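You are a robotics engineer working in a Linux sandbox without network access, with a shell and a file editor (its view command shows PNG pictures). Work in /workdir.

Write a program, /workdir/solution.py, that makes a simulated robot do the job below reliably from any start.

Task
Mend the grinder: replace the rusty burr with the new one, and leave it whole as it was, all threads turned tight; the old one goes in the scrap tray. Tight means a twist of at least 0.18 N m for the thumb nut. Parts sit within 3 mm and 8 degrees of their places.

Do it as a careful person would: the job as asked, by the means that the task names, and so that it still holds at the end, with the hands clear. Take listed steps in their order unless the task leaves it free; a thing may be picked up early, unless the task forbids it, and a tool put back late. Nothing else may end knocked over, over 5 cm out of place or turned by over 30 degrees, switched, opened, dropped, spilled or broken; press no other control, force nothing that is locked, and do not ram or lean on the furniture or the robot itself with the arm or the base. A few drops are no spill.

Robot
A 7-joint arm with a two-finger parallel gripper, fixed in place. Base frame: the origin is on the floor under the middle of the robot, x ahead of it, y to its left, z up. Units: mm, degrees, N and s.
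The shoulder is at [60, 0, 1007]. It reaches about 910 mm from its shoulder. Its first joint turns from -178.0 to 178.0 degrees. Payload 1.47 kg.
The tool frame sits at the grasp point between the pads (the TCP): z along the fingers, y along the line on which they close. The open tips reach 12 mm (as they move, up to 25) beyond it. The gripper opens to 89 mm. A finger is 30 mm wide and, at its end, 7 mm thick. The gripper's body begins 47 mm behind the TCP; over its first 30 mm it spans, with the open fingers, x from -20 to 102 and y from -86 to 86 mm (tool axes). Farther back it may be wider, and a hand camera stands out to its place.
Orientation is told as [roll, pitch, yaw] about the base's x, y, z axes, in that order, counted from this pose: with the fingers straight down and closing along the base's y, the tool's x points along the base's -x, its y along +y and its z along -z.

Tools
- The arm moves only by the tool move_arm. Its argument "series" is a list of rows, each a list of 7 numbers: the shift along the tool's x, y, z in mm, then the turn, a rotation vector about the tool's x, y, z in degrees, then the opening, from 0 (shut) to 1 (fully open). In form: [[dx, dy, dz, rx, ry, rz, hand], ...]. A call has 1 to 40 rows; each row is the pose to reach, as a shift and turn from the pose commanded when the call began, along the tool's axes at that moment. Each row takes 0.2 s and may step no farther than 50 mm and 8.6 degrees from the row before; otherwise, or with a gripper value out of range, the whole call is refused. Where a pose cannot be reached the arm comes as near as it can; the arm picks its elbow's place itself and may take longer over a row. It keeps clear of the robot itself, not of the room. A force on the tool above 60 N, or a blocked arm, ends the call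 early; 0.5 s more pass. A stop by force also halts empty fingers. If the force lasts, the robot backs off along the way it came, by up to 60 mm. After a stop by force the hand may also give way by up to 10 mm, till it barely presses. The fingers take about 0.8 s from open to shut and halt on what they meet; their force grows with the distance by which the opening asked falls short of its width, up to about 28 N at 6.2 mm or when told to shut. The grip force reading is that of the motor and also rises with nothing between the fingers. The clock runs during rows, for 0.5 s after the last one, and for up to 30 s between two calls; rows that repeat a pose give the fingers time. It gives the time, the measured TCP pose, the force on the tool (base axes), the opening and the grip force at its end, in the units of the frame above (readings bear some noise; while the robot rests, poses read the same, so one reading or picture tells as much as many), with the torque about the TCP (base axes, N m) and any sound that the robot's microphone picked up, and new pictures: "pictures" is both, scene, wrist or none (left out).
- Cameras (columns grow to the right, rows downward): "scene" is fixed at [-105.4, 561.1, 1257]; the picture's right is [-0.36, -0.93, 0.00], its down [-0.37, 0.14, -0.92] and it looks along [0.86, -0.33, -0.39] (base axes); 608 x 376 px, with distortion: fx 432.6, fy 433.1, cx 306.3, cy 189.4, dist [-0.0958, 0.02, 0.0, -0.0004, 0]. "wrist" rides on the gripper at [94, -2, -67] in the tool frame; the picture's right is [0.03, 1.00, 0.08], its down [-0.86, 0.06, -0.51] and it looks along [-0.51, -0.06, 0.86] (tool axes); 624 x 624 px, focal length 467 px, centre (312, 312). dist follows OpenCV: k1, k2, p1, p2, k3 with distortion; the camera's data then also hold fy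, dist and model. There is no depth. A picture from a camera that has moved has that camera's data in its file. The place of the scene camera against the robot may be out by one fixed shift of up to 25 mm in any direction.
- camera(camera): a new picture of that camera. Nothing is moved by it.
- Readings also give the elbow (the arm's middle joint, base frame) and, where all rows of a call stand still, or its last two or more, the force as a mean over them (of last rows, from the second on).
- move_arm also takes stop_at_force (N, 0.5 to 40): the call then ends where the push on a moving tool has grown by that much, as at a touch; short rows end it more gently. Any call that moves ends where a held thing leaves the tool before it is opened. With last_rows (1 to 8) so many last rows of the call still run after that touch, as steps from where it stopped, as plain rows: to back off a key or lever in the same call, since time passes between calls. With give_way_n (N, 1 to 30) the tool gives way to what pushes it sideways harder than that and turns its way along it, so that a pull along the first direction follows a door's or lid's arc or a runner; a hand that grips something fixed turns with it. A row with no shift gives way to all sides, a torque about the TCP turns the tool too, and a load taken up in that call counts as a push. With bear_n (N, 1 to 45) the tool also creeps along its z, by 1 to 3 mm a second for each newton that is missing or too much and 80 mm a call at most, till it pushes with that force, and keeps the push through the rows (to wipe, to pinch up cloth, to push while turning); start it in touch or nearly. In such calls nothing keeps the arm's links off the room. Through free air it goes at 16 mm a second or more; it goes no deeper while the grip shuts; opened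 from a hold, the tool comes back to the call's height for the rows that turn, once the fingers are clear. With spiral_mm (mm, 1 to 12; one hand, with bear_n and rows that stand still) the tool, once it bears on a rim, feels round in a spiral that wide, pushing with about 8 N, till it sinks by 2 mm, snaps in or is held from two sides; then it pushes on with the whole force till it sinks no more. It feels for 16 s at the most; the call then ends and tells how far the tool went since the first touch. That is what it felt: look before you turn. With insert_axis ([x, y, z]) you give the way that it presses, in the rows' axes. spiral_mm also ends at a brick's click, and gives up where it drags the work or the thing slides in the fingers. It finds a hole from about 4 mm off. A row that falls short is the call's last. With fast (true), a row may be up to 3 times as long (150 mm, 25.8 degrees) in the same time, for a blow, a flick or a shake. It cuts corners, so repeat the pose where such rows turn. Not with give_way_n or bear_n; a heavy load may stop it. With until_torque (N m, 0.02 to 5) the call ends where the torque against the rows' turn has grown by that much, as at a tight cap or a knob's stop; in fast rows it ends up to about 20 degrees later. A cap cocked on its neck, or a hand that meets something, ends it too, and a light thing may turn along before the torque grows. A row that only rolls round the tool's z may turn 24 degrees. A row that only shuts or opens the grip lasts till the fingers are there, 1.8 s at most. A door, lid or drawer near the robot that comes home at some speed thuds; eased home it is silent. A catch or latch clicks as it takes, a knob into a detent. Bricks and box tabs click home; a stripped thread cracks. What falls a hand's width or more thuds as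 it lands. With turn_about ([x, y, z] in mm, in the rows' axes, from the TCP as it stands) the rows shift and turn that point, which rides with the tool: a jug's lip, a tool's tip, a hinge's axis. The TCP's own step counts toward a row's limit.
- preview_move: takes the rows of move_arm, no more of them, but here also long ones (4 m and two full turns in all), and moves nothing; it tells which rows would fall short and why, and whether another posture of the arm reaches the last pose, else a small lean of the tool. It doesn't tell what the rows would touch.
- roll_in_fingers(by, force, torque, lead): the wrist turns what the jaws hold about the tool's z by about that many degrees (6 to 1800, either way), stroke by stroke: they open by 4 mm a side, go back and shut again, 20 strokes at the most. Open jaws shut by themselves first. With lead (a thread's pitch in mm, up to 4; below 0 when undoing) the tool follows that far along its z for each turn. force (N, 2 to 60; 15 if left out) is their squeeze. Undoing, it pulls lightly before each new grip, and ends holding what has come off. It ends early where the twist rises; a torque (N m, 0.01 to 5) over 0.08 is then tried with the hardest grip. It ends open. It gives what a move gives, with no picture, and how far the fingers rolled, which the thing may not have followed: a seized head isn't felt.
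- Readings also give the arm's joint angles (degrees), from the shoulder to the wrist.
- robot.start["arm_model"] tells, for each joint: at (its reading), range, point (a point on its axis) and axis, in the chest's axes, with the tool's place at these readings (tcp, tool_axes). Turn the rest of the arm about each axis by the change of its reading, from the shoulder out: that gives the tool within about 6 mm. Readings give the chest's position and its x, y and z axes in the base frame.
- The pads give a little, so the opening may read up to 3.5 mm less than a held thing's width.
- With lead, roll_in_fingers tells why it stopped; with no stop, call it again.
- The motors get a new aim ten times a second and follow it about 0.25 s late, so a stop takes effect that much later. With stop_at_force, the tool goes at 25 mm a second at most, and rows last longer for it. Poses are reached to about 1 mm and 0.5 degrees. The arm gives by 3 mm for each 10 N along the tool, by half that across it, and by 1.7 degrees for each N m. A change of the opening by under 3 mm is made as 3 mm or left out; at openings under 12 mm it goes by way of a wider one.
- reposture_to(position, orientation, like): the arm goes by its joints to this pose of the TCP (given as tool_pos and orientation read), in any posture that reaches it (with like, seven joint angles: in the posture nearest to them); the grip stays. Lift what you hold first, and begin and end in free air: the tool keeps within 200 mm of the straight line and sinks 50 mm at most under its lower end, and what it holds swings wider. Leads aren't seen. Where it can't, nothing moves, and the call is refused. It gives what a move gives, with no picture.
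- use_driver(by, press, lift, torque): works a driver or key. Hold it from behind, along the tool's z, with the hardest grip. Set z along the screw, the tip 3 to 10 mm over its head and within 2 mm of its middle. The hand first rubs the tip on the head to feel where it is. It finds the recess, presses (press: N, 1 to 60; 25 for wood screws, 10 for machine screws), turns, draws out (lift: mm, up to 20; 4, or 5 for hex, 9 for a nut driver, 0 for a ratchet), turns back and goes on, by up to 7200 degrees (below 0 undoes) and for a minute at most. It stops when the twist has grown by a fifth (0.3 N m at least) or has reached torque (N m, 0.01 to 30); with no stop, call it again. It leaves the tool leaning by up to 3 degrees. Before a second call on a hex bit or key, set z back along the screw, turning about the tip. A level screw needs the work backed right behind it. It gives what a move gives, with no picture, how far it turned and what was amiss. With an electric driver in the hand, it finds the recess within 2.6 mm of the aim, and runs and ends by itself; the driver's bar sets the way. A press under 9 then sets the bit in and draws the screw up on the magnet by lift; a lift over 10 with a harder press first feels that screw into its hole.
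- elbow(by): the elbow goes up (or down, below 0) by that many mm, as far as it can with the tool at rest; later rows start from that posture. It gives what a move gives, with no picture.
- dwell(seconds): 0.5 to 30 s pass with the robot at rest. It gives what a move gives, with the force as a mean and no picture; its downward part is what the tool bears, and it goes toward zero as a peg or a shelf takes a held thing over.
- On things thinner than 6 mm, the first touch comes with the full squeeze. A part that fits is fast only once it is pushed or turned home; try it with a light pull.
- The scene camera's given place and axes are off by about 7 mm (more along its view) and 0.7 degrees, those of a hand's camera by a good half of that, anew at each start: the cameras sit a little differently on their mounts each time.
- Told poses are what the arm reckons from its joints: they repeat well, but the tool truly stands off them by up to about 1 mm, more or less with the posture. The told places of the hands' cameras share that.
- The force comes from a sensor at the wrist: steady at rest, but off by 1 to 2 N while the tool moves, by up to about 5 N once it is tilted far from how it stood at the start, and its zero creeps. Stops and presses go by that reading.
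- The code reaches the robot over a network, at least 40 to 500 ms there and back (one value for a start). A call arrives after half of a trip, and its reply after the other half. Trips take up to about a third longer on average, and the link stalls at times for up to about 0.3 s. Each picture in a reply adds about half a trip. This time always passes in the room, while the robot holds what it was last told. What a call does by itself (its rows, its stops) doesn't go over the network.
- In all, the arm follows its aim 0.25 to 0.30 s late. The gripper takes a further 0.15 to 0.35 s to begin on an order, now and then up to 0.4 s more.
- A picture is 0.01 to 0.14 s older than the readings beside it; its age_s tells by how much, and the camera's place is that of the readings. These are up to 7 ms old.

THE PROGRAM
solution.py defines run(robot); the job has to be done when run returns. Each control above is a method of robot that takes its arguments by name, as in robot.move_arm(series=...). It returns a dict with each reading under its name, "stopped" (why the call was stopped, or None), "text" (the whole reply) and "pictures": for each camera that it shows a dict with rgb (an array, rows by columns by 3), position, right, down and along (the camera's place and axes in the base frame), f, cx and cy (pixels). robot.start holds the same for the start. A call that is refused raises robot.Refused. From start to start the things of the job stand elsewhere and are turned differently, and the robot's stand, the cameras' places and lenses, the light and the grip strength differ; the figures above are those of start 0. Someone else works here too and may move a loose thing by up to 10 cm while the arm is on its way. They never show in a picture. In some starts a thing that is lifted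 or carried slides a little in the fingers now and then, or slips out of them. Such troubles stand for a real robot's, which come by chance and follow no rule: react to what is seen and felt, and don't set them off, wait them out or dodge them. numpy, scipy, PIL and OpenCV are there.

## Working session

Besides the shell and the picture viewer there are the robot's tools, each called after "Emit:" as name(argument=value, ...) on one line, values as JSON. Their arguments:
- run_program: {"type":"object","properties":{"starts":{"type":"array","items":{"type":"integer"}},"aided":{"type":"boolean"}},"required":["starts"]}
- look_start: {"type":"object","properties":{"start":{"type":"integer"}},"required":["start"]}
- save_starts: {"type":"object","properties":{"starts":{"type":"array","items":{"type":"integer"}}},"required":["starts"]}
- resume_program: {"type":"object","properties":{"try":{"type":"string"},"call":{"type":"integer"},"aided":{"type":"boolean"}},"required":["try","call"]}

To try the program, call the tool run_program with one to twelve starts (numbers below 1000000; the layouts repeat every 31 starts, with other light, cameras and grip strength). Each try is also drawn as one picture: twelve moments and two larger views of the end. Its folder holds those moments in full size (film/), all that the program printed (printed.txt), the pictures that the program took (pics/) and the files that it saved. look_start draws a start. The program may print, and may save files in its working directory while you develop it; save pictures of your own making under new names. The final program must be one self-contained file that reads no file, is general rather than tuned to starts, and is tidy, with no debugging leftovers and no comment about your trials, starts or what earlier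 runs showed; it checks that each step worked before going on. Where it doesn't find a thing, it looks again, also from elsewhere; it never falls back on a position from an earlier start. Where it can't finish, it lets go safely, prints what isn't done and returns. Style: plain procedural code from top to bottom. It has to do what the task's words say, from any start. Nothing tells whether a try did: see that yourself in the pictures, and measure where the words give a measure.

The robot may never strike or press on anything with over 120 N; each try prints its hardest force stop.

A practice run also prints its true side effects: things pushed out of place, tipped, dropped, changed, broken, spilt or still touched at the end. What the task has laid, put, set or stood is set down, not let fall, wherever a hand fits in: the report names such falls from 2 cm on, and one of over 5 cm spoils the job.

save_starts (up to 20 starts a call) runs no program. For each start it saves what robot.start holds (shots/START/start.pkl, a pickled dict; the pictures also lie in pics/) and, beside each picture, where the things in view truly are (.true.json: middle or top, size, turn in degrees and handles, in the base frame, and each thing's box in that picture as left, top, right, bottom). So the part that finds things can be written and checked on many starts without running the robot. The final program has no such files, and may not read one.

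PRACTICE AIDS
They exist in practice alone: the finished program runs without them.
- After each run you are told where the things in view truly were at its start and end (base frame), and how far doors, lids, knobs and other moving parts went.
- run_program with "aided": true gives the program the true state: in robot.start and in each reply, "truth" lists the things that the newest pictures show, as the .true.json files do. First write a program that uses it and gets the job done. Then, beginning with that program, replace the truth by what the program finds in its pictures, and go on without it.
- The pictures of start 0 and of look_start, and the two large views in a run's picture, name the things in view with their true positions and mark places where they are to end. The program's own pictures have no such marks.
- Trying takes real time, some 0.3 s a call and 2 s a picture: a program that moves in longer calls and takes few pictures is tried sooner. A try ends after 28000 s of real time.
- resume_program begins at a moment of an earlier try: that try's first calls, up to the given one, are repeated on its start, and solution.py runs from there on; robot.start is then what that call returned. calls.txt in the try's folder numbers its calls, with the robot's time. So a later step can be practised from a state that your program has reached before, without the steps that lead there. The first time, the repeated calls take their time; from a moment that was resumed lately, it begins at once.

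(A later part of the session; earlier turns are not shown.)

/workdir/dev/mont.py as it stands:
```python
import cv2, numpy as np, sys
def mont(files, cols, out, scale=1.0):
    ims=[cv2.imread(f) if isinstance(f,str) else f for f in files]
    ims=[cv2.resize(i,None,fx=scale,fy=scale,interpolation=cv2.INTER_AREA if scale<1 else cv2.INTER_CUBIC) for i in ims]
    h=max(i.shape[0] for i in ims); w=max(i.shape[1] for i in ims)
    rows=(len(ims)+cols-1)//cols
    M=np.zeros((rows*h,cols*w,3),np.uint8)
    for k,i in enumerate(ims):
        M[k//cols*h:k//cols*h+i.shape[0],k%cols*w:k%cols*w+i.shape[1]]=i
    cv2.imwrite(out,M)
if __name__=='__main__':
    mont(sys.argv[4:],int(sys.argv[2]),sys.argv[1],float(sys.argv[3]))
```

View /tmp/a.png

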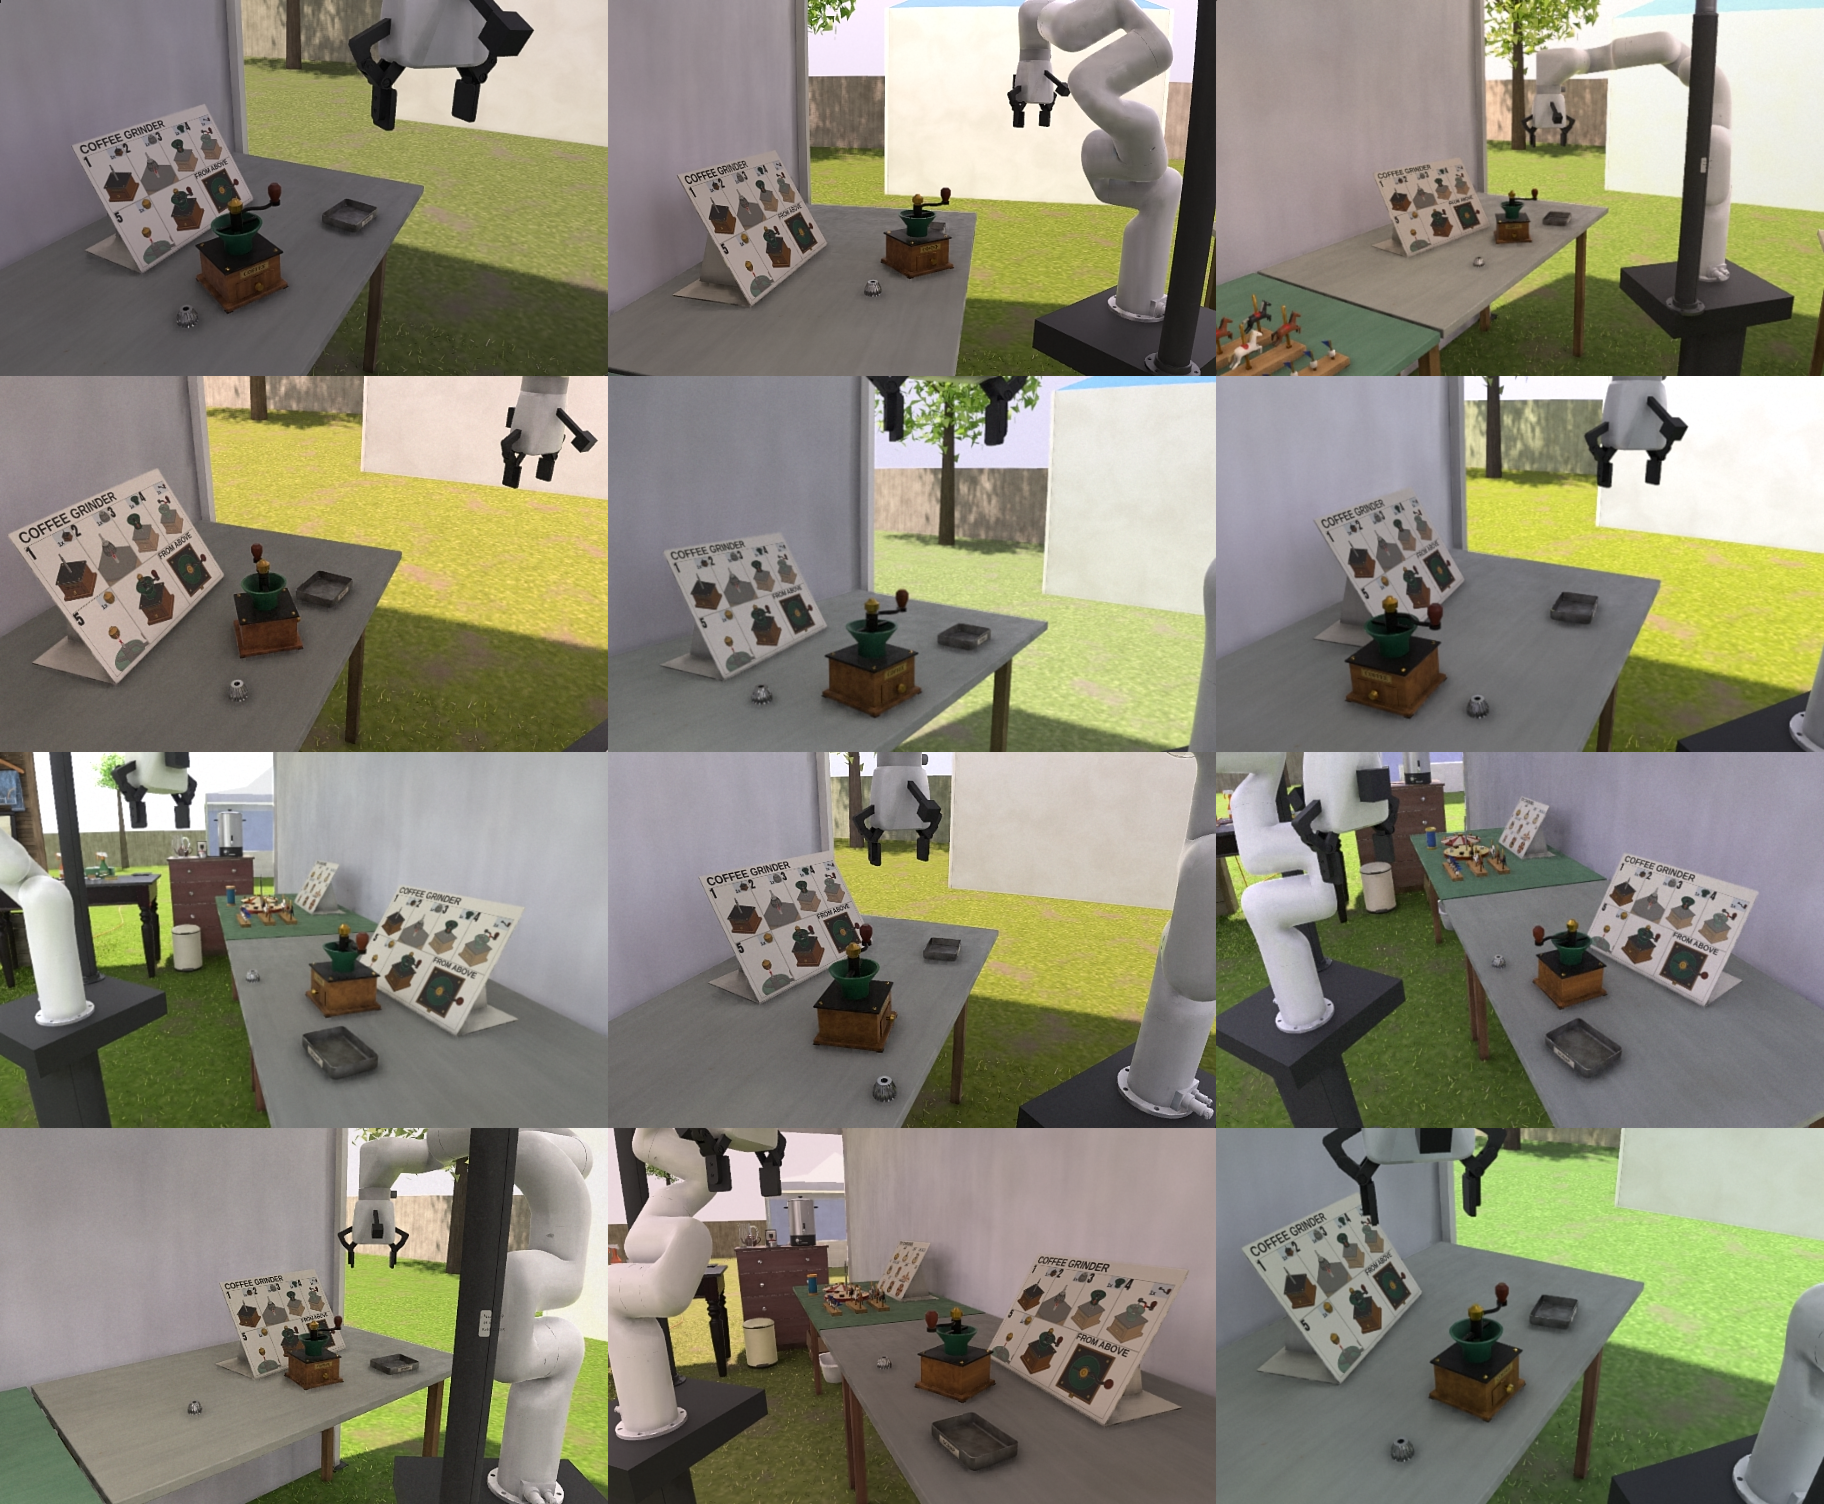

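View /tmp/b.png

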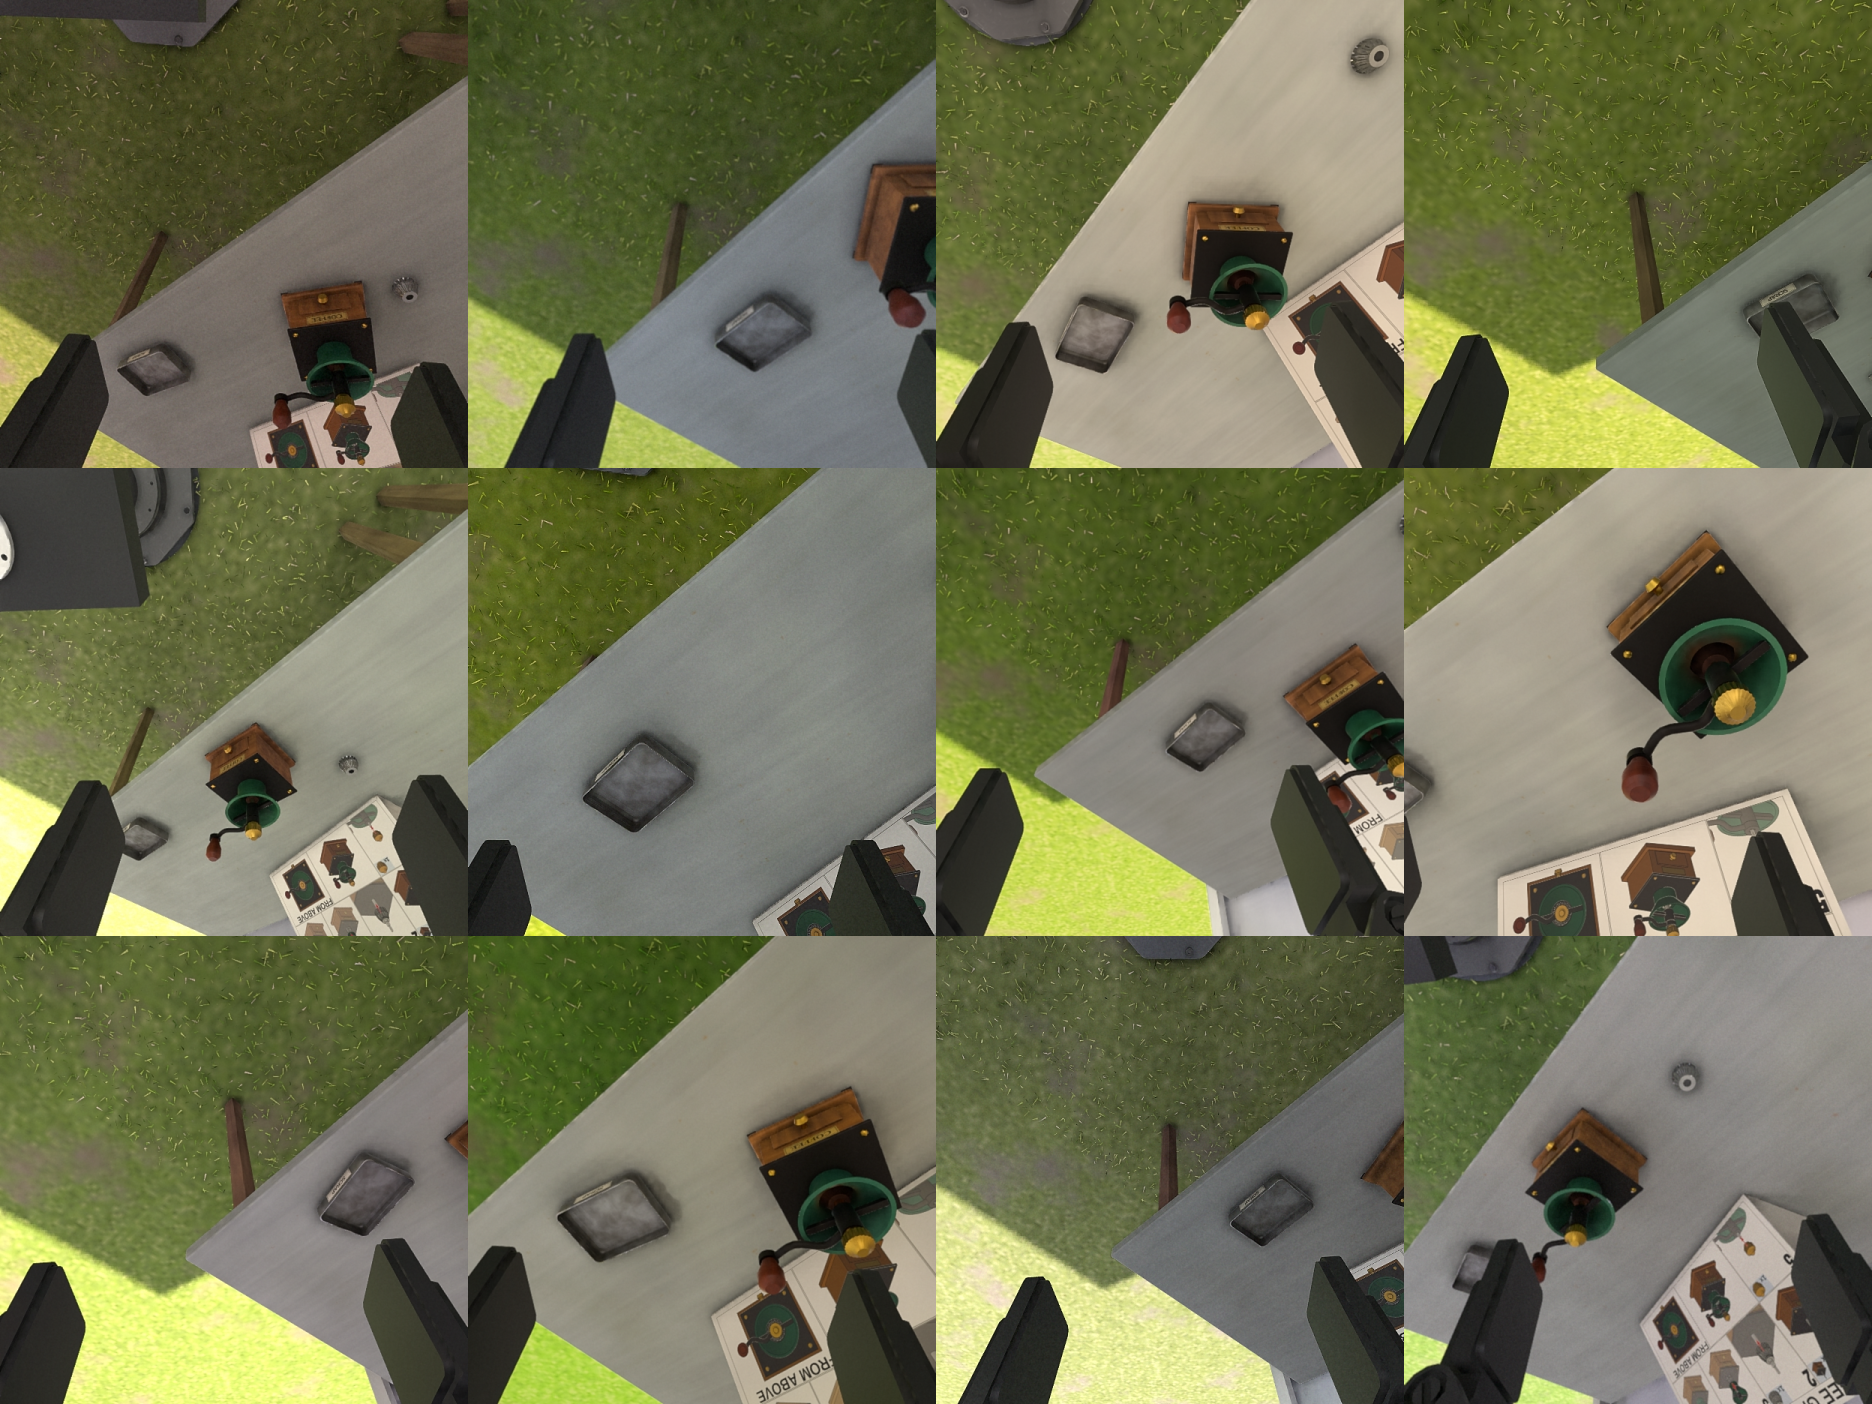

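```bash
cd /workdir; cat > dev/lib.py <<'E'
import numpy as np, cv2, pickle
from scipy.spatial.transform import Rotation as Rot
R0=np.diag([-1.,1.,-1.])
S={}
def rot(rpy): return Rot.from_euler('xyz',rpy,degrees=True).as_matrix()@R0
def down(yaw,pitch=0): return rot([0,pitch,yaw])
def init(robot):
    S['robot']=robot; S['r']=robot.start; S['hand']=1.0; S['n']=0
    S['truth']={}
    note(robot.start)
def note(r):
    S['r']=r
    for t in r.get('truth') or []: S['truth'][t['name']]=t
    return r
def pose(): return np.array(S['r']['tool_pos']),rot(S['r']['orientation'])
def show(tag):
    r=S['r']; print(tag,'t',r['clock'],r['tool_pos'],r['orientation'],'F',r['contact_force'],'T',r['ft_torque'],'w',r['gripper_width'],r['grasp_force'],'j7',r['joint angles'][6],'|',r['stopped'])
def goto(p=None,R=None,hand=None,step=40,ang=8,hold=0,**kw):
    p0,Ra=pose()
    p=p0 if p is None else np.array(p,float); R=Ra if R is None else R
    if hand is not None: S['hand']=hand
    d=Ra.T@(p-p0); rv=Rot.from_matrix(Ra.T@R).as_rotvec(degrees=True)
    n=int(max(1,np.ceil(np.linalg.norm(d)/step),np.ceil(np.linalg.norm(rv)/ang)))
    rows=[[*(d*k/n),*(rv*k/n),S['hand']] for k in range(1,n+1)]
    rows+= [rows[-1]]*hold
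    rows=[[float(x) for x in r] for r in rows]
    return note(S['robot'].move_arm(series=rows[:40],**kw))
def grip(hand,n=1,**kw):
    S['hand']=hand
    return note(S['robot'].move_arm(series=[[0,0,0,0,0,0,hand]]*n,**kw))
def camtool():
    st=S['robot'].start
    c=(st.get('pictures') or {}).get('wrist') or S['robot'].camera(camera='wrist')['pictures']['wrist']
    R=rot(st['orientation']); p=np.array(st['tool_pos'])
    return R.T@(c['position']-p), R.T@c['along']
def look(target,dist,yaw,pitch=0,pics='wrist'):
    if 'ct' not in S: S['ct']=camtool()
    cp,ca=S['ct']; R=down(yaw,pitch)
    p=np.array(target,float)-R@(cp+ca*dist)
    return goto(p,R,hold=1,pictures=pics)
E
cat > dev/e1.py <<'E'
def run(robot):
    init(robot)
    T=S['truth']
    g=np.array(T['hopper']['centre'])
    print(camtool())
    r=look([720,480,840],330,25,-20); show('leaf'); print(r['text'])
    goto([520,400,1050],down(-20))
    look(g+[0,0,30],260,-20); show('a')
    look(g+[0,0,30],230,-20,-30); show('b')
    look(g+[0,0,20],230,-10,-50); show('c')
    goto([520,400,1050],down(-20))
    look(g+[0,0,30],260,-73,30); show('d')
    look(g+[0,0,30],260,-163,0); show('e')
    goto([520,500,1050],down(-60))
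    b=np.array(T['new burr']['centre'])
    look(b,200,-60,0); show('f')
    look(b,200,0,0); show('g')
    goto([500,520,1050],down(-20))
E
cat dev/lib.py dev/e1.py > solution.py
```

```text
(no output)
```

Emit:
run_program(starts=[0], aided=true)

```text
start 0: the program ran to its end; ended at 26 s after 12 calls; force stops 0; side effects: none; picture: runs/003_start0/film.png
truly, at the start (base frame, mm): coffee grinder middle [596.0, 432.0, 829.0], turned -73.0 degrees; new burr middle [522.0, 546.0, 756.0], turned -162.0 degrees; hopper middle [600.0, 433.0, 857.0], turned -73.0 degrees; crank middle [613.0, 390.0, 911.0], turned -73.0 degrees; thumb nut middle [600.0, 433.0, 913.0], turned -73.0 degrees; rusty burr middle [600.0, 433.0, 837.0], turned -73.0 degrees; mill scrap top [772.0, 114.0, 746.0], turned -56.0 degrees
truly, at the end (base frame, mm): coffee grinder middle [596.0, 432.0, 829.0], turned -73.0 degrees; new burr middle [522.0, 546.0, 756.0], turned -162.0 degrees; hopper middle [600.0, 433.0, 857.0], turned -73.0 degrees; crank middle [613.0, 390.0, 911.0], turned -73.0 degrees; thumb nut middle [600.0, 433.0, 913.0], turned -73.0 degrees; rusty burr middle [600.0, 433.0, 837.0], turned -73.0 degrees; mill scrap top [772.0, 114.0, 746.0], turned -56.0 degrees; leaflet middle [901.0, 530.0, 871.0], turned -48.0 degrees
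(array([ 93.8       ,  -1.31501531, -65.89780523]), array([-0.5108    , -0.0552026 ,  0.85799765]))
leaf t 3.1 [581.1, 436.3, 1018.8] [0.0, -20.2, 25.0] F [-0.5, -0.7, 0.8] T [0.08, -0.02, 0.02] w 88.8 0.1 j7 -161.9 | None
clock: 3.1
tool_pos: [581.1, 436.3, 1018.8]
orientation: [0.0, -20.2, 25.0]
contact_force: [-0.5, -0.7, 0.8]
ft_torque: [0.08, -0.02, 0.02]
gripper_width: 88.8
grasp_force: 0.1
joint angles: [45.3, 26.1, -4.9, 80.3, -4.2, 54.3, -161.9]
elbow: [187.0, 121.8, 1247.1]
joints allow a turn about the tool's z of: [360.0, -20.0]
chest position: [0.1, 0.1, 1006.9]
chest axes: [[1.0, 0.0, 0.0], [0.0, 1.0, 0.0], [0.0, 0.0, 1.0]]
a t 6.9 [550.2, 439.6, 1044.7] [0.0, 0.1, -20.0] F [-0.3, 0.0, 0.0] T [-0.01, -0.03, 0.0] w 88.8 0.1 j7 -119.9 | None
b t 8.9 [523.7, 475.7, 989.3] [-0.1, -30.0, -19.9] F [-0.1, -0.3, 0.6] T [0.07, 0.05, 0.02] w 88.8 0.0 j7 -99.2 | None
c t 10.8 [488.1, 466.7, 943.0] [0.0, -50.0, -10.0] F [0.1, -1.5, 1.1] T [0.14, 0.15, 0.15] w 88.8 0.0 j7 -75.7 | None
d t 16.0 [628.3, 394.4, 1041.9] [-0.4, 30.1, -73.3] F [-0.2, -0.8, -0.2] T [0.12, -0.02, -0.03] w 88.8 0.1 j7 -84.7 | None
e t 18.6 [635.0, 413.4, 1043.0] [-6.2, 12.2, -127.2] F [-0.2, -0.6, 0.0] T [0.09, -0.02, -0.01] w 88.8 0.0 j7 -23.5 | None
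f t 22.6 [547.5, 525.4, 906.8] [0.2, 3.4, -73.6] F [0.0, 0.2, -0.2] T [-0.02, 0.01, 0.0] w 88.8 0.1 j7 -61.2 | None
g t 24.8 [527.4, 541.7, 881.9] [0.7, 1.6, -33.0] F [0.0, 0.0, -0.3] T [0.0, 0.02, 0.0] w 88.8 0.1 j7 -98.1 | None
```

```bash
cd /workdir; ls -R runs/003_start0 | head -50; cat runs/003_start0/calls.txt | cut -c1-600; python3 dev/mont.py /tmp/a.png 3 1 $(ls runs/003_start0/pics/*wrist.png | tail -8)
```

```text
runs/003_start0:
calls.txt
film
film.png
pics
printed.txt
solution.py

runs/003_start0/film:
00_0s.png
01_0s.png
02_5s.png
03_5s.png
04_11s.png
05_11s.png
06_16s.png
07_16s.png
08_23s.png
09_23s.png
10_26s.png
11_26s.png

runs/003_start0/pics:
000_scene.json
000_scene.png
000_wrist.json
000_wrist.png
001_wrist.json
001_wrist.png
004_wrist.json
004_wrist.png
005_wrist.json
005_wrist.png
006_wrist.json
006_wrist.png
009_wrist.json
009_wrist.png
011_wrist.json
011_wrist.png
013_wrist.json
013_wrist.png
015_wrist.json
015_wrist.png
1 3.1 s move_arm
2 5.5 s move_arm
3 6.9 s move_arm
4 8.9 s move_arm
5 10.8 s move_arm
6 13.3 s move_arm
7 16.0 s move_arm
8 18.6 s move_arm
9 20.1 s move_arm
10 22.6 s move_arm
11 24.8 s move_arm
12 26.2 s move_arm
```

View /tmp/a.png

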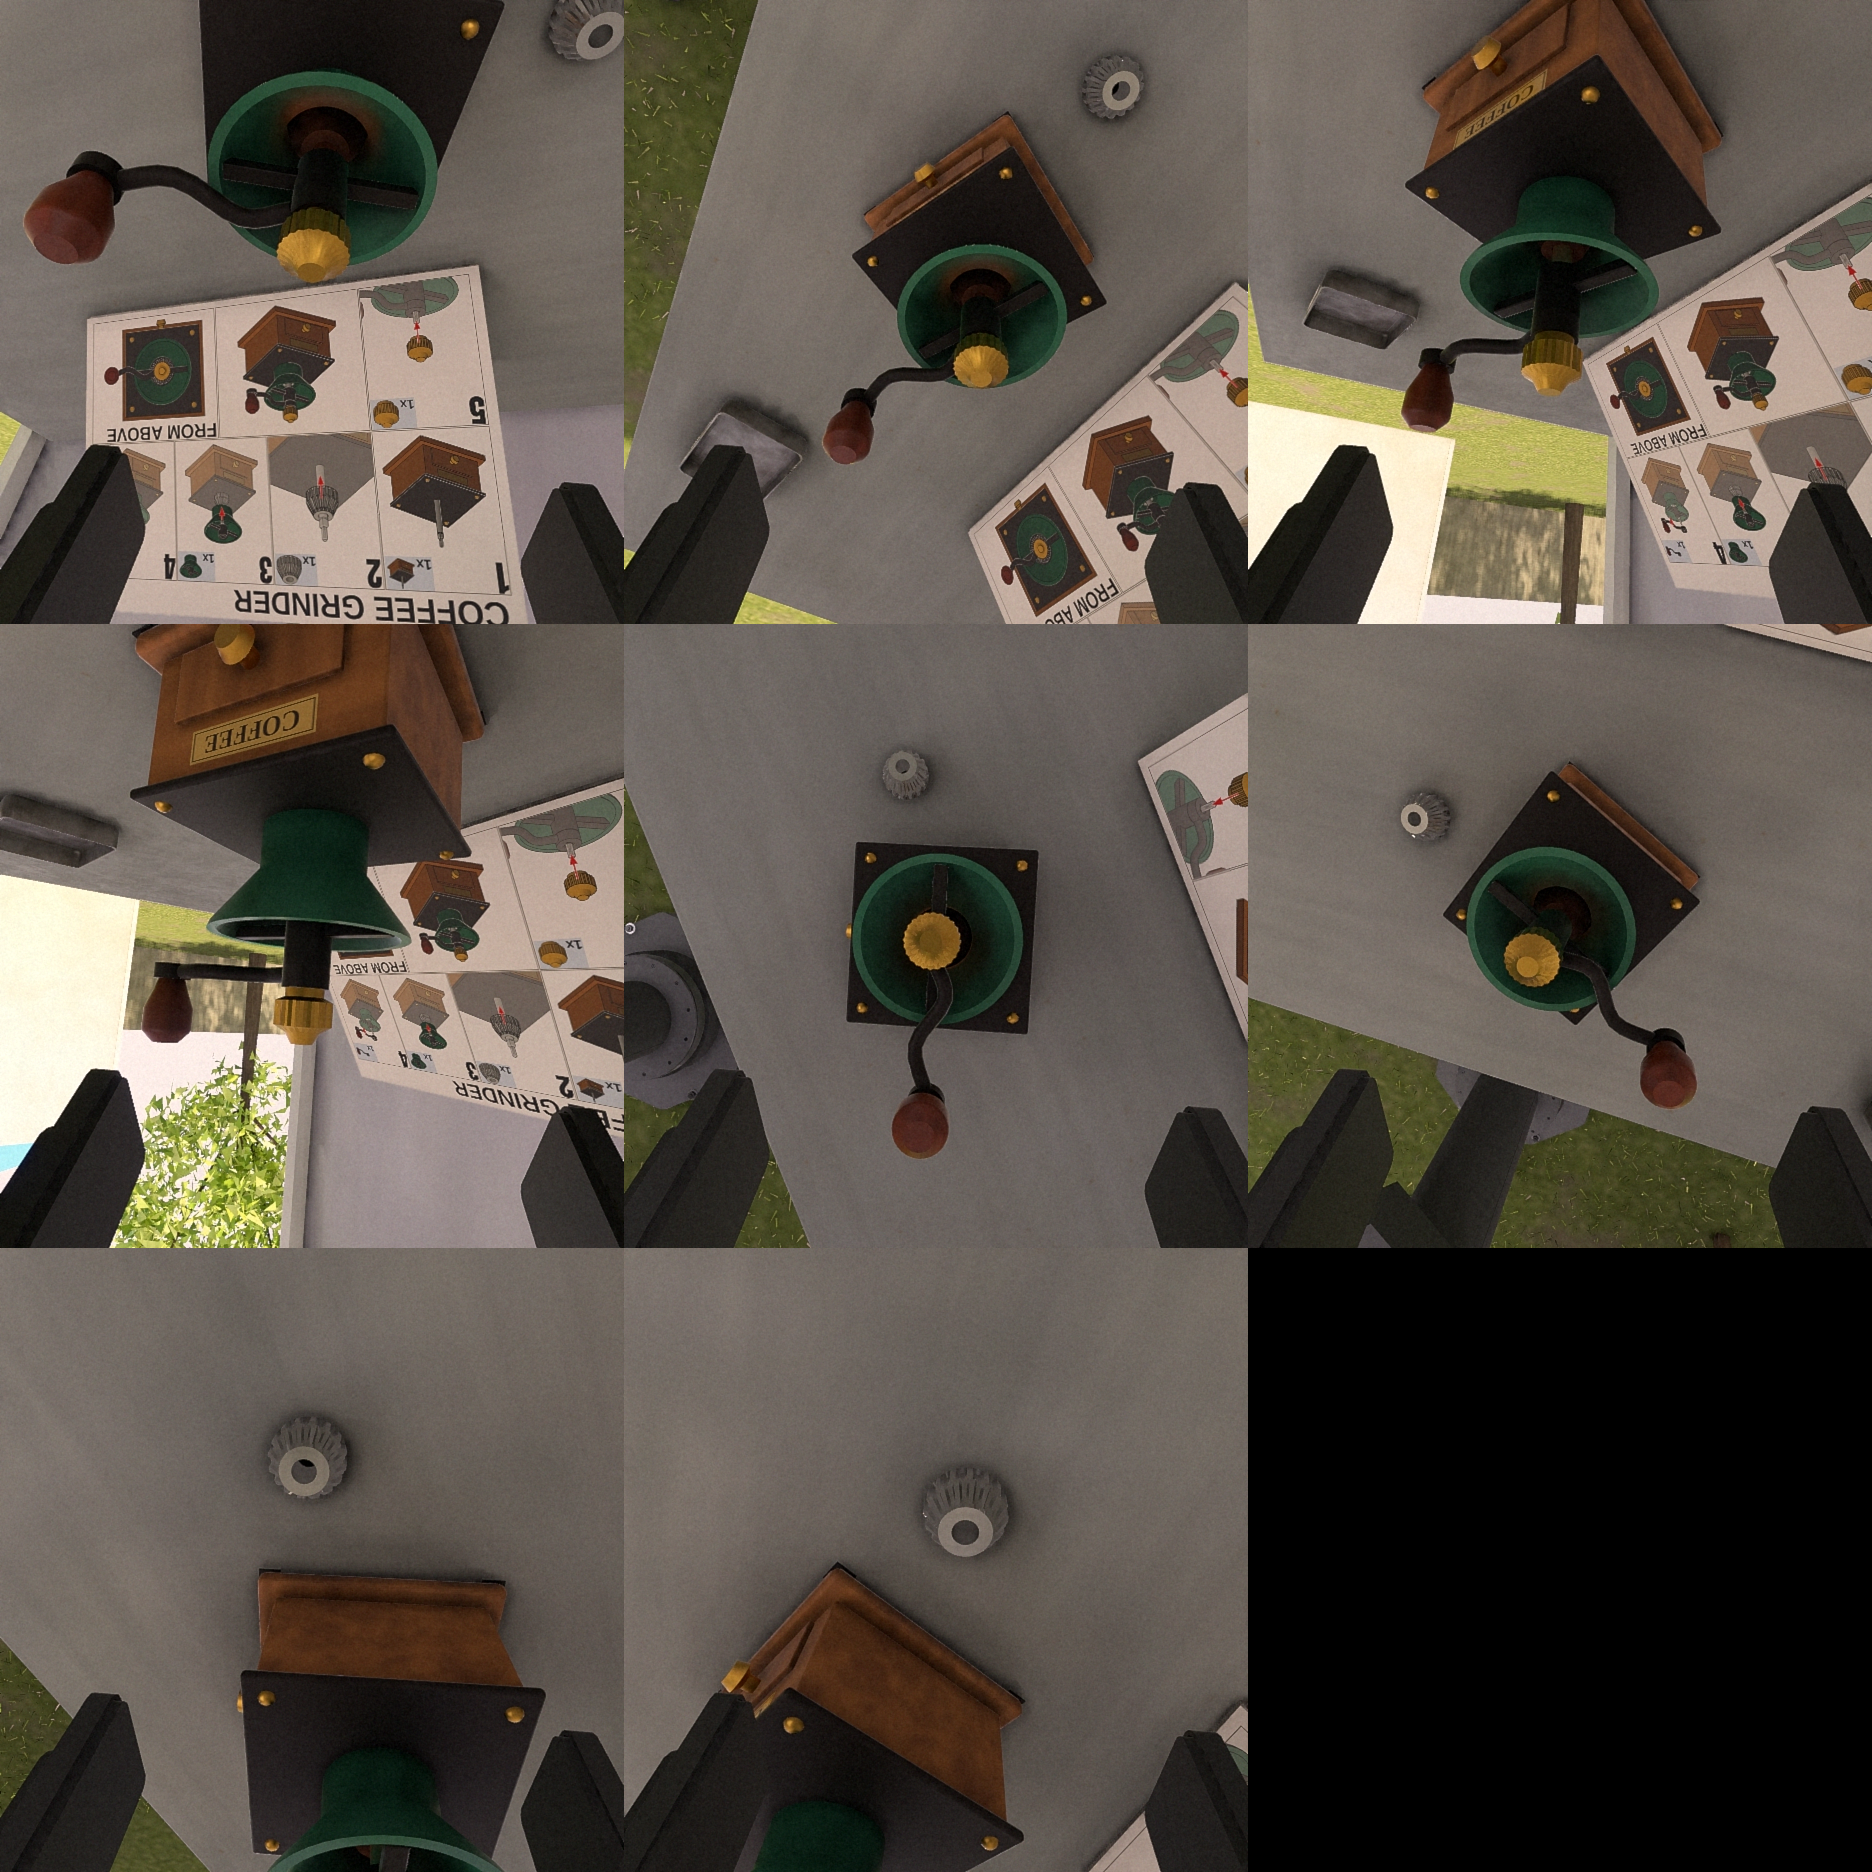

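```bash
cd /workdir; cat > dev/e1.py <<'E'
def run(robot):
    init(robot)
    T=S['truth']
    g=np.array(T['hopper']['centre'])
    r=goto([520,400,1050],down(-20)); print(r['text'])
    r=goto([520,400,1050],down(-90)); print(r['text'])
    r=goto([520,400,1050],down(-160)); print(r['text'])
    r=goto([520,400,1050],down(-90),ang=4); print(r['text'])
    r=goto([520,400,1050],down(-20),ang=20); print(r['text'])
    print(list(r.keys()))
    r=goto([620,440,1100],down(20),ang=6); show('x')
    r=look([880,530,880],270,30,-20); show('leaf')
    print(robot.preview_move(series=[[0,0,-100,0,0,0,1],[0,0,-100,0,0,-90,1]]))
E
cat dev/lib.py dev/e1.py > solution.py
```

```text
(no output)
```

Emit:
run_program(starts=[0], aided=true)

```text
start 0: the program ran to its end; ended at 17 s after 8 calls; force stops 0; side effects: none; picture: runs/004_start0/film.png
truly, at the start (base frame, mm): coffee grinder middle [596.0, 432.0, 829.0], turned -73.0 degrees; new burr middle [522.0, 546.0, 756.0], turned -162.0 degrees; hopper middle [600.0, 433.0, 857.0], turned -73.0 degrees; crank middle [613.0, 390.0, 911.0], turned -73.0 degrees; thumb nut middle [600.0, 433.0, 913.0], turned -73.0 degrees; rusty burr middle [600.0, 433.0, 837.0], turned -73.0 degrees; mill scrap top [772.0, 114.0, 746.0], turned -56.0 degrees
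truly, at the end (base frame, mm): coffee grinder middle [596.0, 432.0, 829.0], turned -73.0 degrees; new burr middle [522.0, 546.0, 756.0], turned -162.0 degrees; hopper middle [600.0, 433.0, 857.0], turned -73.0 degrees; crank middle [613.0, 390.0, 911.0], turned -73.0 degrees; thumb nut middle [600.0, 433.0, 913.0], turned -73.0 degrees; rusty burr middle [600.0, 433.0, 837.0], turned -73.0 degrees; mill scrap top [772.0, 114.0, 746.0], turned -56.0 degrees; leaflet middle [901.0, 530.0, 871.0], turned -48.0 degrees
, 0.0], [0.0, 0.0, 1.0]]
clock: 13.8
tool_pos: [520.0, 400.1, 1049.5]
orientation: [-0.1, 0.1, -20.2]
contact_force: [-0.3, -0.1, -0.5]
ft_torque: [0.02, -0.04, 0.0]
gripper_width: 88.8
grasp_force: 0.0
joint angles: [45.6, 29.1, -7.1, 64.1, 3.5, 87.0, -120.7]
elbow: [196.0, 129.9, 1238.0]
joints allow a turn about the tool's z of: [310.0, -60.0]
chest position: [0.1, 0.1, 1006.9]
chest axes: [[1.0, 0.0, 0.0], [0.0, 1.0, 0.0], [0.0, 0.0, 1.0]]
['stopped', 'text', 'clock', 'tool_pos', 'orientation', 'contact_force', 'ft_torque', 'gripper_width', 'grasp_force', 'joint angles', 'elbow', "joints allow a turn about the tool's z of", 'chest position', 'chest axes', 'truth', 'pictures']
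x t 15.3 [557.6, 414.8, 1069.0] [0.3, -0.1, -4.8] F [0.0, -0.1, -0.1] T [0.01, 0.01, 0.0] w 88.8 0.0 j7 -136.1 | None
leaf t 16.3 [559.9, 414.8, 1067.9] [0.4, -0.3, -4.4] F [-0.1, 0.0, -0.1] T [0.01, -0.01, 0.0] w 88.8 0.1 j7 -136.6 | None
{'stopped': None, 'text': 'would fall short: row 1, 2 (row 1: the arm is stretched; short by 98.0 mm and 0.0 degrees; no clear posture reaches the last pose from here; it does with the tool turned by [20.0, -23.0, 0.0] degrees about the base axes)', 'would fall short': 'row 1, 2 (row 1: the arm is stretched; short by 98.0 mm and 0.0 degrees; no clear posture reaches the last pose from here; it does with the tool turned by [20.0, -23.0, 0.0] degrees about the base axes)', 'truth': [{'name': 'coffee grinder', 'centre': [596.0, 432.0, 829.0], 'size': [134.0, 142.0, 173.0], 'yaw': -73.0, 'tilt': 0, 'foot_top_z': [742.0, 915.0]}, {'name': 'new burr', 'centre': [522.0, 546.0, 756.0], 'size': [38.0, 36.0, 26.0], 'yaw': -162.0, 'tilt': 0, 'foot_top_z': [742.0, 769.0]}, {'name': 'hopper', 'centre': [600.0, 433.0, 857.0], 'size': [95.0, 95.0, 66.0], 'yaw': -73.0, 'tilt': 0, 'foot_top_z': [823.0, 890.0]}, {'name': 'crank', 'centre': [613.0, 390.0, 911.0], 'size': [108.0, 26.0, 43.0], 'yaw': -73.0, 'tilt': 0, 'foot_top_z': [890.0, 933.0]}, {'name': 'thumb nut', 'centre': [600.0, 433.0, 913.0], 'size': [26.0, 26.0, 25.0], 'yaw': -73.0, 'tilt': 0, 'foot_top_z': [900.0, 925.0]}, {'name': 'rusty burr', 'centre': [600.0, 433.0, 837.0], 'size': [38.0, 36.0, 26.0], 'yaw': -73.0, 'tilt': 0, 'foot_top_z': [823.0, 850.0]}, {'name': 'mill scrap', 'top': [772.0, 114.0, 746.0], 'size': [115.0, 94.0], 'yaw': -56.0}, {'name': 'leaflet', 'centre': [901.0, 530.0, 871.0], 'size': [406.0, 186.0, 256.0], 'yaw': -48.0, 'tilt': 0, 'foot_top_z': [742.0, 999.0]}], 'pictures':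 {}}
```

```bash
cd /workdir; grep -v chest runs/004_start0/printed.txt | cut -c1-250 | head -50
```

```text
clock: 2.4
tool_pos: [520.4, 399.9, 1049.8]
orientation: [-0.1, 0.0, -20.0]
contact_force: [0.0, 0.3, -0.8]
ft_torque: [-0.03, 0.01, 0.01]
gripper_width: 88.8
grasp_force: 0.1
joint angles: [45.1, 29.1, -6.4, 64.1, 3.0, 87.0, -120.6]
elbow: [197.0, 128.8, 1238.1]
joints allow a turn about the tool's z of: [310.0, -60.0]
clock: 5.1
tool_pos: [519.1, 400.7, 1050.4]
orientation: [0.1, 0.0, -90.0]
contact_force: [-0.1, 0.0, -0.2]
ft_torque: [0.01, -0.01, 0.0]
gripper_width: 88.8
grasp_force: 0.0
joint angles: [52.4, 29.6, -17.4, 64.4, 8.4, 87.1, -53.3]
elbow: [187.1, 139.1, 1237.0]
joints allow a turn about the tool's z of: [240.0, -130.0]
clock: 7.7
tool_pos: [519.7, 399.9, 1049.9]
orientation: [0.1, 0.1, -160.2]
contact_force: [-0.1, -0.2, -0.2]
ft_torque: [0.03, -0.02, 0.01]
gripper_width: 88.8
grasp_force: 0.0
joint angles: [59.6, 31.2, -29.2, 64.2, 14.5, 87.9, 13.6]
elbow: [178.9, 152.0, 1234.2]
joints allow a turn about the tool's z of: [170.0, -200.0]
clock: 12.2
tool_pos: [520.7, 399.5, 1050.4]
orientation: [-0.1, 0.1, -89.6]
contact_force: [-0.1, 0.0, -0.2]
ft_torque: [0.0, -0.01, 0.0]
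gripper_width: 88.8
grasp_force: 0.0
joint angles: [51.2, 29.6, -16.0, 64.1, 8.0, 87.3, -53.6]
elbow: [190.1, 137.9, 1236.9]
joints allow a turn about the tool's z of: [240.0, -130.0]
clock: 13.8
tool_pos: [520.0, 400.1, 1049.5]
orientation: [-0.1, 0.1, -20.2]
contact_force: [-0.3, -0.1, -0.5]
ft_torque: [0.02, -0.04, 0.0]
gripper_width: 88.8
grasp_force: 0.0
joint angles: [45.6, 29.1, -7.1, 64.1, 3.5, 87.0, -120.7]
elbow: [196.0, 129.9, 1238.0]
joints allow a turn about the tool's z of: [310.0, -60.0]
```

```bash
cd /workdir; cat > dev/e1.py <<'E'
def run(robot):
    init(robot)
    T=S['truth']
    goto([400,520,1000],down(-100))
    goto([400,520,790],down(-130))
    for h in (1,0.8,0.6,0.45,0.3,0.2,0.0):
        grip(h,3)
        p,R=pose()
        r=goto([400,520,735],step=2,stop_at_force=3); show('touch %.2f'%h)
        if h==1: print(r['text'])
        r=note(robot.dwell(seconds=0.5)); show('   dwell')
        goto([400,520,770]); show('   up')
    goto([400,520,1000],hand=1)
    b=np.array(T['new burr']['centre'])
    look(b,170,-130,30); show('burr top')
    goto([380,450,950])
    look(b,150,-130,70); show('burr side')
    look(b,150,-130,85); show('burr side')
    goto([330,450,1000])
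    n=np.array(T['thumb nut']['centre']); f,t=T['thumb nut']['foot_top_z']
    goto([n[0],n[1],1000],down(-49),pictures='both')
    goto([n[0],n[1],t+35],down(-49),hand=0.45,pictures='both')
    goto([n[0],n[1],f+27],down(-49),hand=0.45,pictures='both',step=10); show('at nut')
    grip(0,1,pictures='both'); show('gripped')
    r=note(robot.roll_in_fingers(by=-720,force=20,lead=-1.25)); print(r['text'])
    r=note(robot.camera(camera='wrist')); print(T['thumb nut'],T['crank'],T['coffee grinder'])
    r=note(robot.roll_in_fingers(by=-720,force=20,lead=-1.25)); print(r['text'])
    r=note(robot.camera(camera='wrist')); print(T['thumb nut'],T['crank'],T['coffee grinder'])
E
cat dev/lib.py dev/e1.py > solution.py
```

```text
(no output)
```

Emit:
run_program(starts=[11], aided=true)

```text
start 11: the program ran to its end; ended at 211 s after 44 calls; force stops 0; side effects: the hand isn't clear of mill nut; mill nut was turned back after it was tightened; picture: runs/005_start11/film.png
truly, at the start (base frame, mm): coffee grinder middle [427.0, 342.0, 818.0], turned -49.0 degrees; new burr middle [309.0, 497.0, 748.0], turned -46.0 degrees; hopper middle [430.0, 344.0, 845.0], turned -49.0 degrees; crank middle [458.0, 312.0, 897.0], turned -49.0 degrees; thumb nut middle [430.0, 344.0, 898.0], turned -49.0 degrees; rusty burr middle [430.0, 344.0, 825.0], turned -49.0 degrees; mill scrap top [661.0, 98.0, 739.0], turned -36.0 degrees
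truly, at the end (base frame, mm): coffee grinder middle [427.0, 342.0, 818.0], turned -49.0 degrees; new burr middle [309.0, 497.0, 748.0], turned -46.0 degrees; hopper middle [430.0, 344.0, 845.0], turned -49.0 degrees; crank middle [459.0, 310.0, 893.0], turned -49.0 degrees; thumb nut middle [430.0, 344.0, 902.0], turned -49.0 degrees; rusty burr middle [430.0, 344.0, 825.0], turned -49.0 degrees; mill scrap top [661.0, 98.0, 739.0], turned -36.0 degrees; scrap tray middle [661.0, 98.0, 747.0], turned -36.0 degrees; leaflet middle [748.0, 564.0, 866.0], turned -30.0 degrees
07, 0.04, 0.0] w 0.0 21.7 j7 -0.2 | None
   up t 56.9 [400.2, 519.9, 769.7] [0.2, -0.2, -130.1] F [-0.3, -0.2, -0.1] T [0.03, -0.03, 0.01] w 0.0 22.8 j7 0.0 | None
burr top t 61.2 [297.2, 462.5, 813.5] [0.1, 29.8, -130.1] F [-0.1, -0.7, -0.3] T [0.09, 0.01, 0.0] w 88.8 0.0 j7 32.9 | None
burr side t 66.4 [281.8, 446.6, 759.8] [0.7, 70.3, -129.1] F [0.5, -1.4, -0.4] T [0.07, 0.03, 0.14] w 88.8 0.2 j7 24.4 | None
burr side t 67.6 [281.7, 446.6, 759.5] [0.5, 70.2, -129.3] F [0.3, -1.3, -0.3] T [0.05, 0.03, 0.12] w 88.8 0.0 j7 24.4 | None
at nut t 77.7 [431.1, 344.7, 913.6] [-0.1, -0.3, -48.8] F [0.5, -0.2, 0.2] T [0.02, 0.05, 0.01] w 40.0 0.0 j7 -70.1 | None
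gripped t 79.4 [430.8, 344.3, 913.6] [-0.2, -0.2, -48.8] F [-1.4, -1.6, 0.1] T [0.02, -0.02, 0.02] w 25.2 28.2 j7 -70.1 | None
clock: 142.0
tool_pos: [430.5, 343.9, 915.2]
orientation: [-0.1, -0.9, -48.5]
contact_force: [0.1, -0.2, 0.2]
mean force: [0.05, -0.12, -0.14]
ft_torque: [0.02, 0.02, 0.0]
gripper_width: 37.9
grasp_force: 0.1
joint angles: [154.2, -41.7, -95.9, 110.6, -45.1, 71.6, -57.2]
elbow: [262.0, -38.8, 1221.9]
chest position: [0.2, -0.0, 1007.0]
chest axes: [[1.0, 0.0, 0.0], [0.0, 1.0, 0.0], [0.0, 0.0, 1.0]]
fingers rolled: -720.0
strokes: 6
{'name': 'thumb nut', 'centre': [430.0, 344.0, 900.0], 'size': [25.0, 25.0, 24.0], 'yaw': -50.0, 'tilt': 0, 'foot_top_z': [888.0, 912.0]} {'name': 'crank', 'centre': [459.0, 311.0, 894.0], 'size': [104.0, 25.0, 41.0], 'yaw': -49.0, 'tilt': 6, 'foot_top_z': [868.0, 919.0]} {'name': 'coffee grinder', 'centre': [427.0, 342.0, 818.0], 'size': [128.0, 136.0, 166.0], 'yaw': -49.0, 'tilt': 0, 'foot_top_z': [735.0, 901.0]}
clock: 210.0
tool_pos: [430.1, 344.4, 917.2]
orientation: [0.2, -1.7, -47.3]
contact_force: [0.2, -0.6, 0.0]
mean force: [0.14, -0.48, -0.15]
ft_torque: [0.08, 0.02, 0.0]
gripper_width: 37.9
grasp_force: 0.1
joint angles: [154.2, -41.1, -95.7, 110.8, -45.4, 71.6, -58.0]
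elbow: [260.2, -38.2, 1224.1]
chest position: [0.2, -0.0, 1007.0]
chest axes: [[1.0, 0.0, 0.0], [0.0, 1.0, 0.0], [0.0, 0.0, 1.0]]
fingers rolled: -720.0
strokes: 6
{'name': 'thumb nut', 'centre': [430.0, 344.0, 902.0], 'size': [25.0, 25.0, 24.0], 'yaw': -49.0, 'tilt': 0, 'foot_top_z': [890.0, 914.0]} {'name': 'crank', 'centre': [459.0, 310.0, 893.0], 'size': [104.0, 25.0, 41.0], 'yaw': -49.0, 'tilt': 7, 'foot_top_z': [866.0, 920.0]} {'name': 'coffee grinder', 'centre': [427.0, 342.0, 818.0], 'size': [128.0, 136.0, 166.0], 'yaw': -49.0, 'tilt': 0, 'foot_top_z': [735.0, 901.0]}
```

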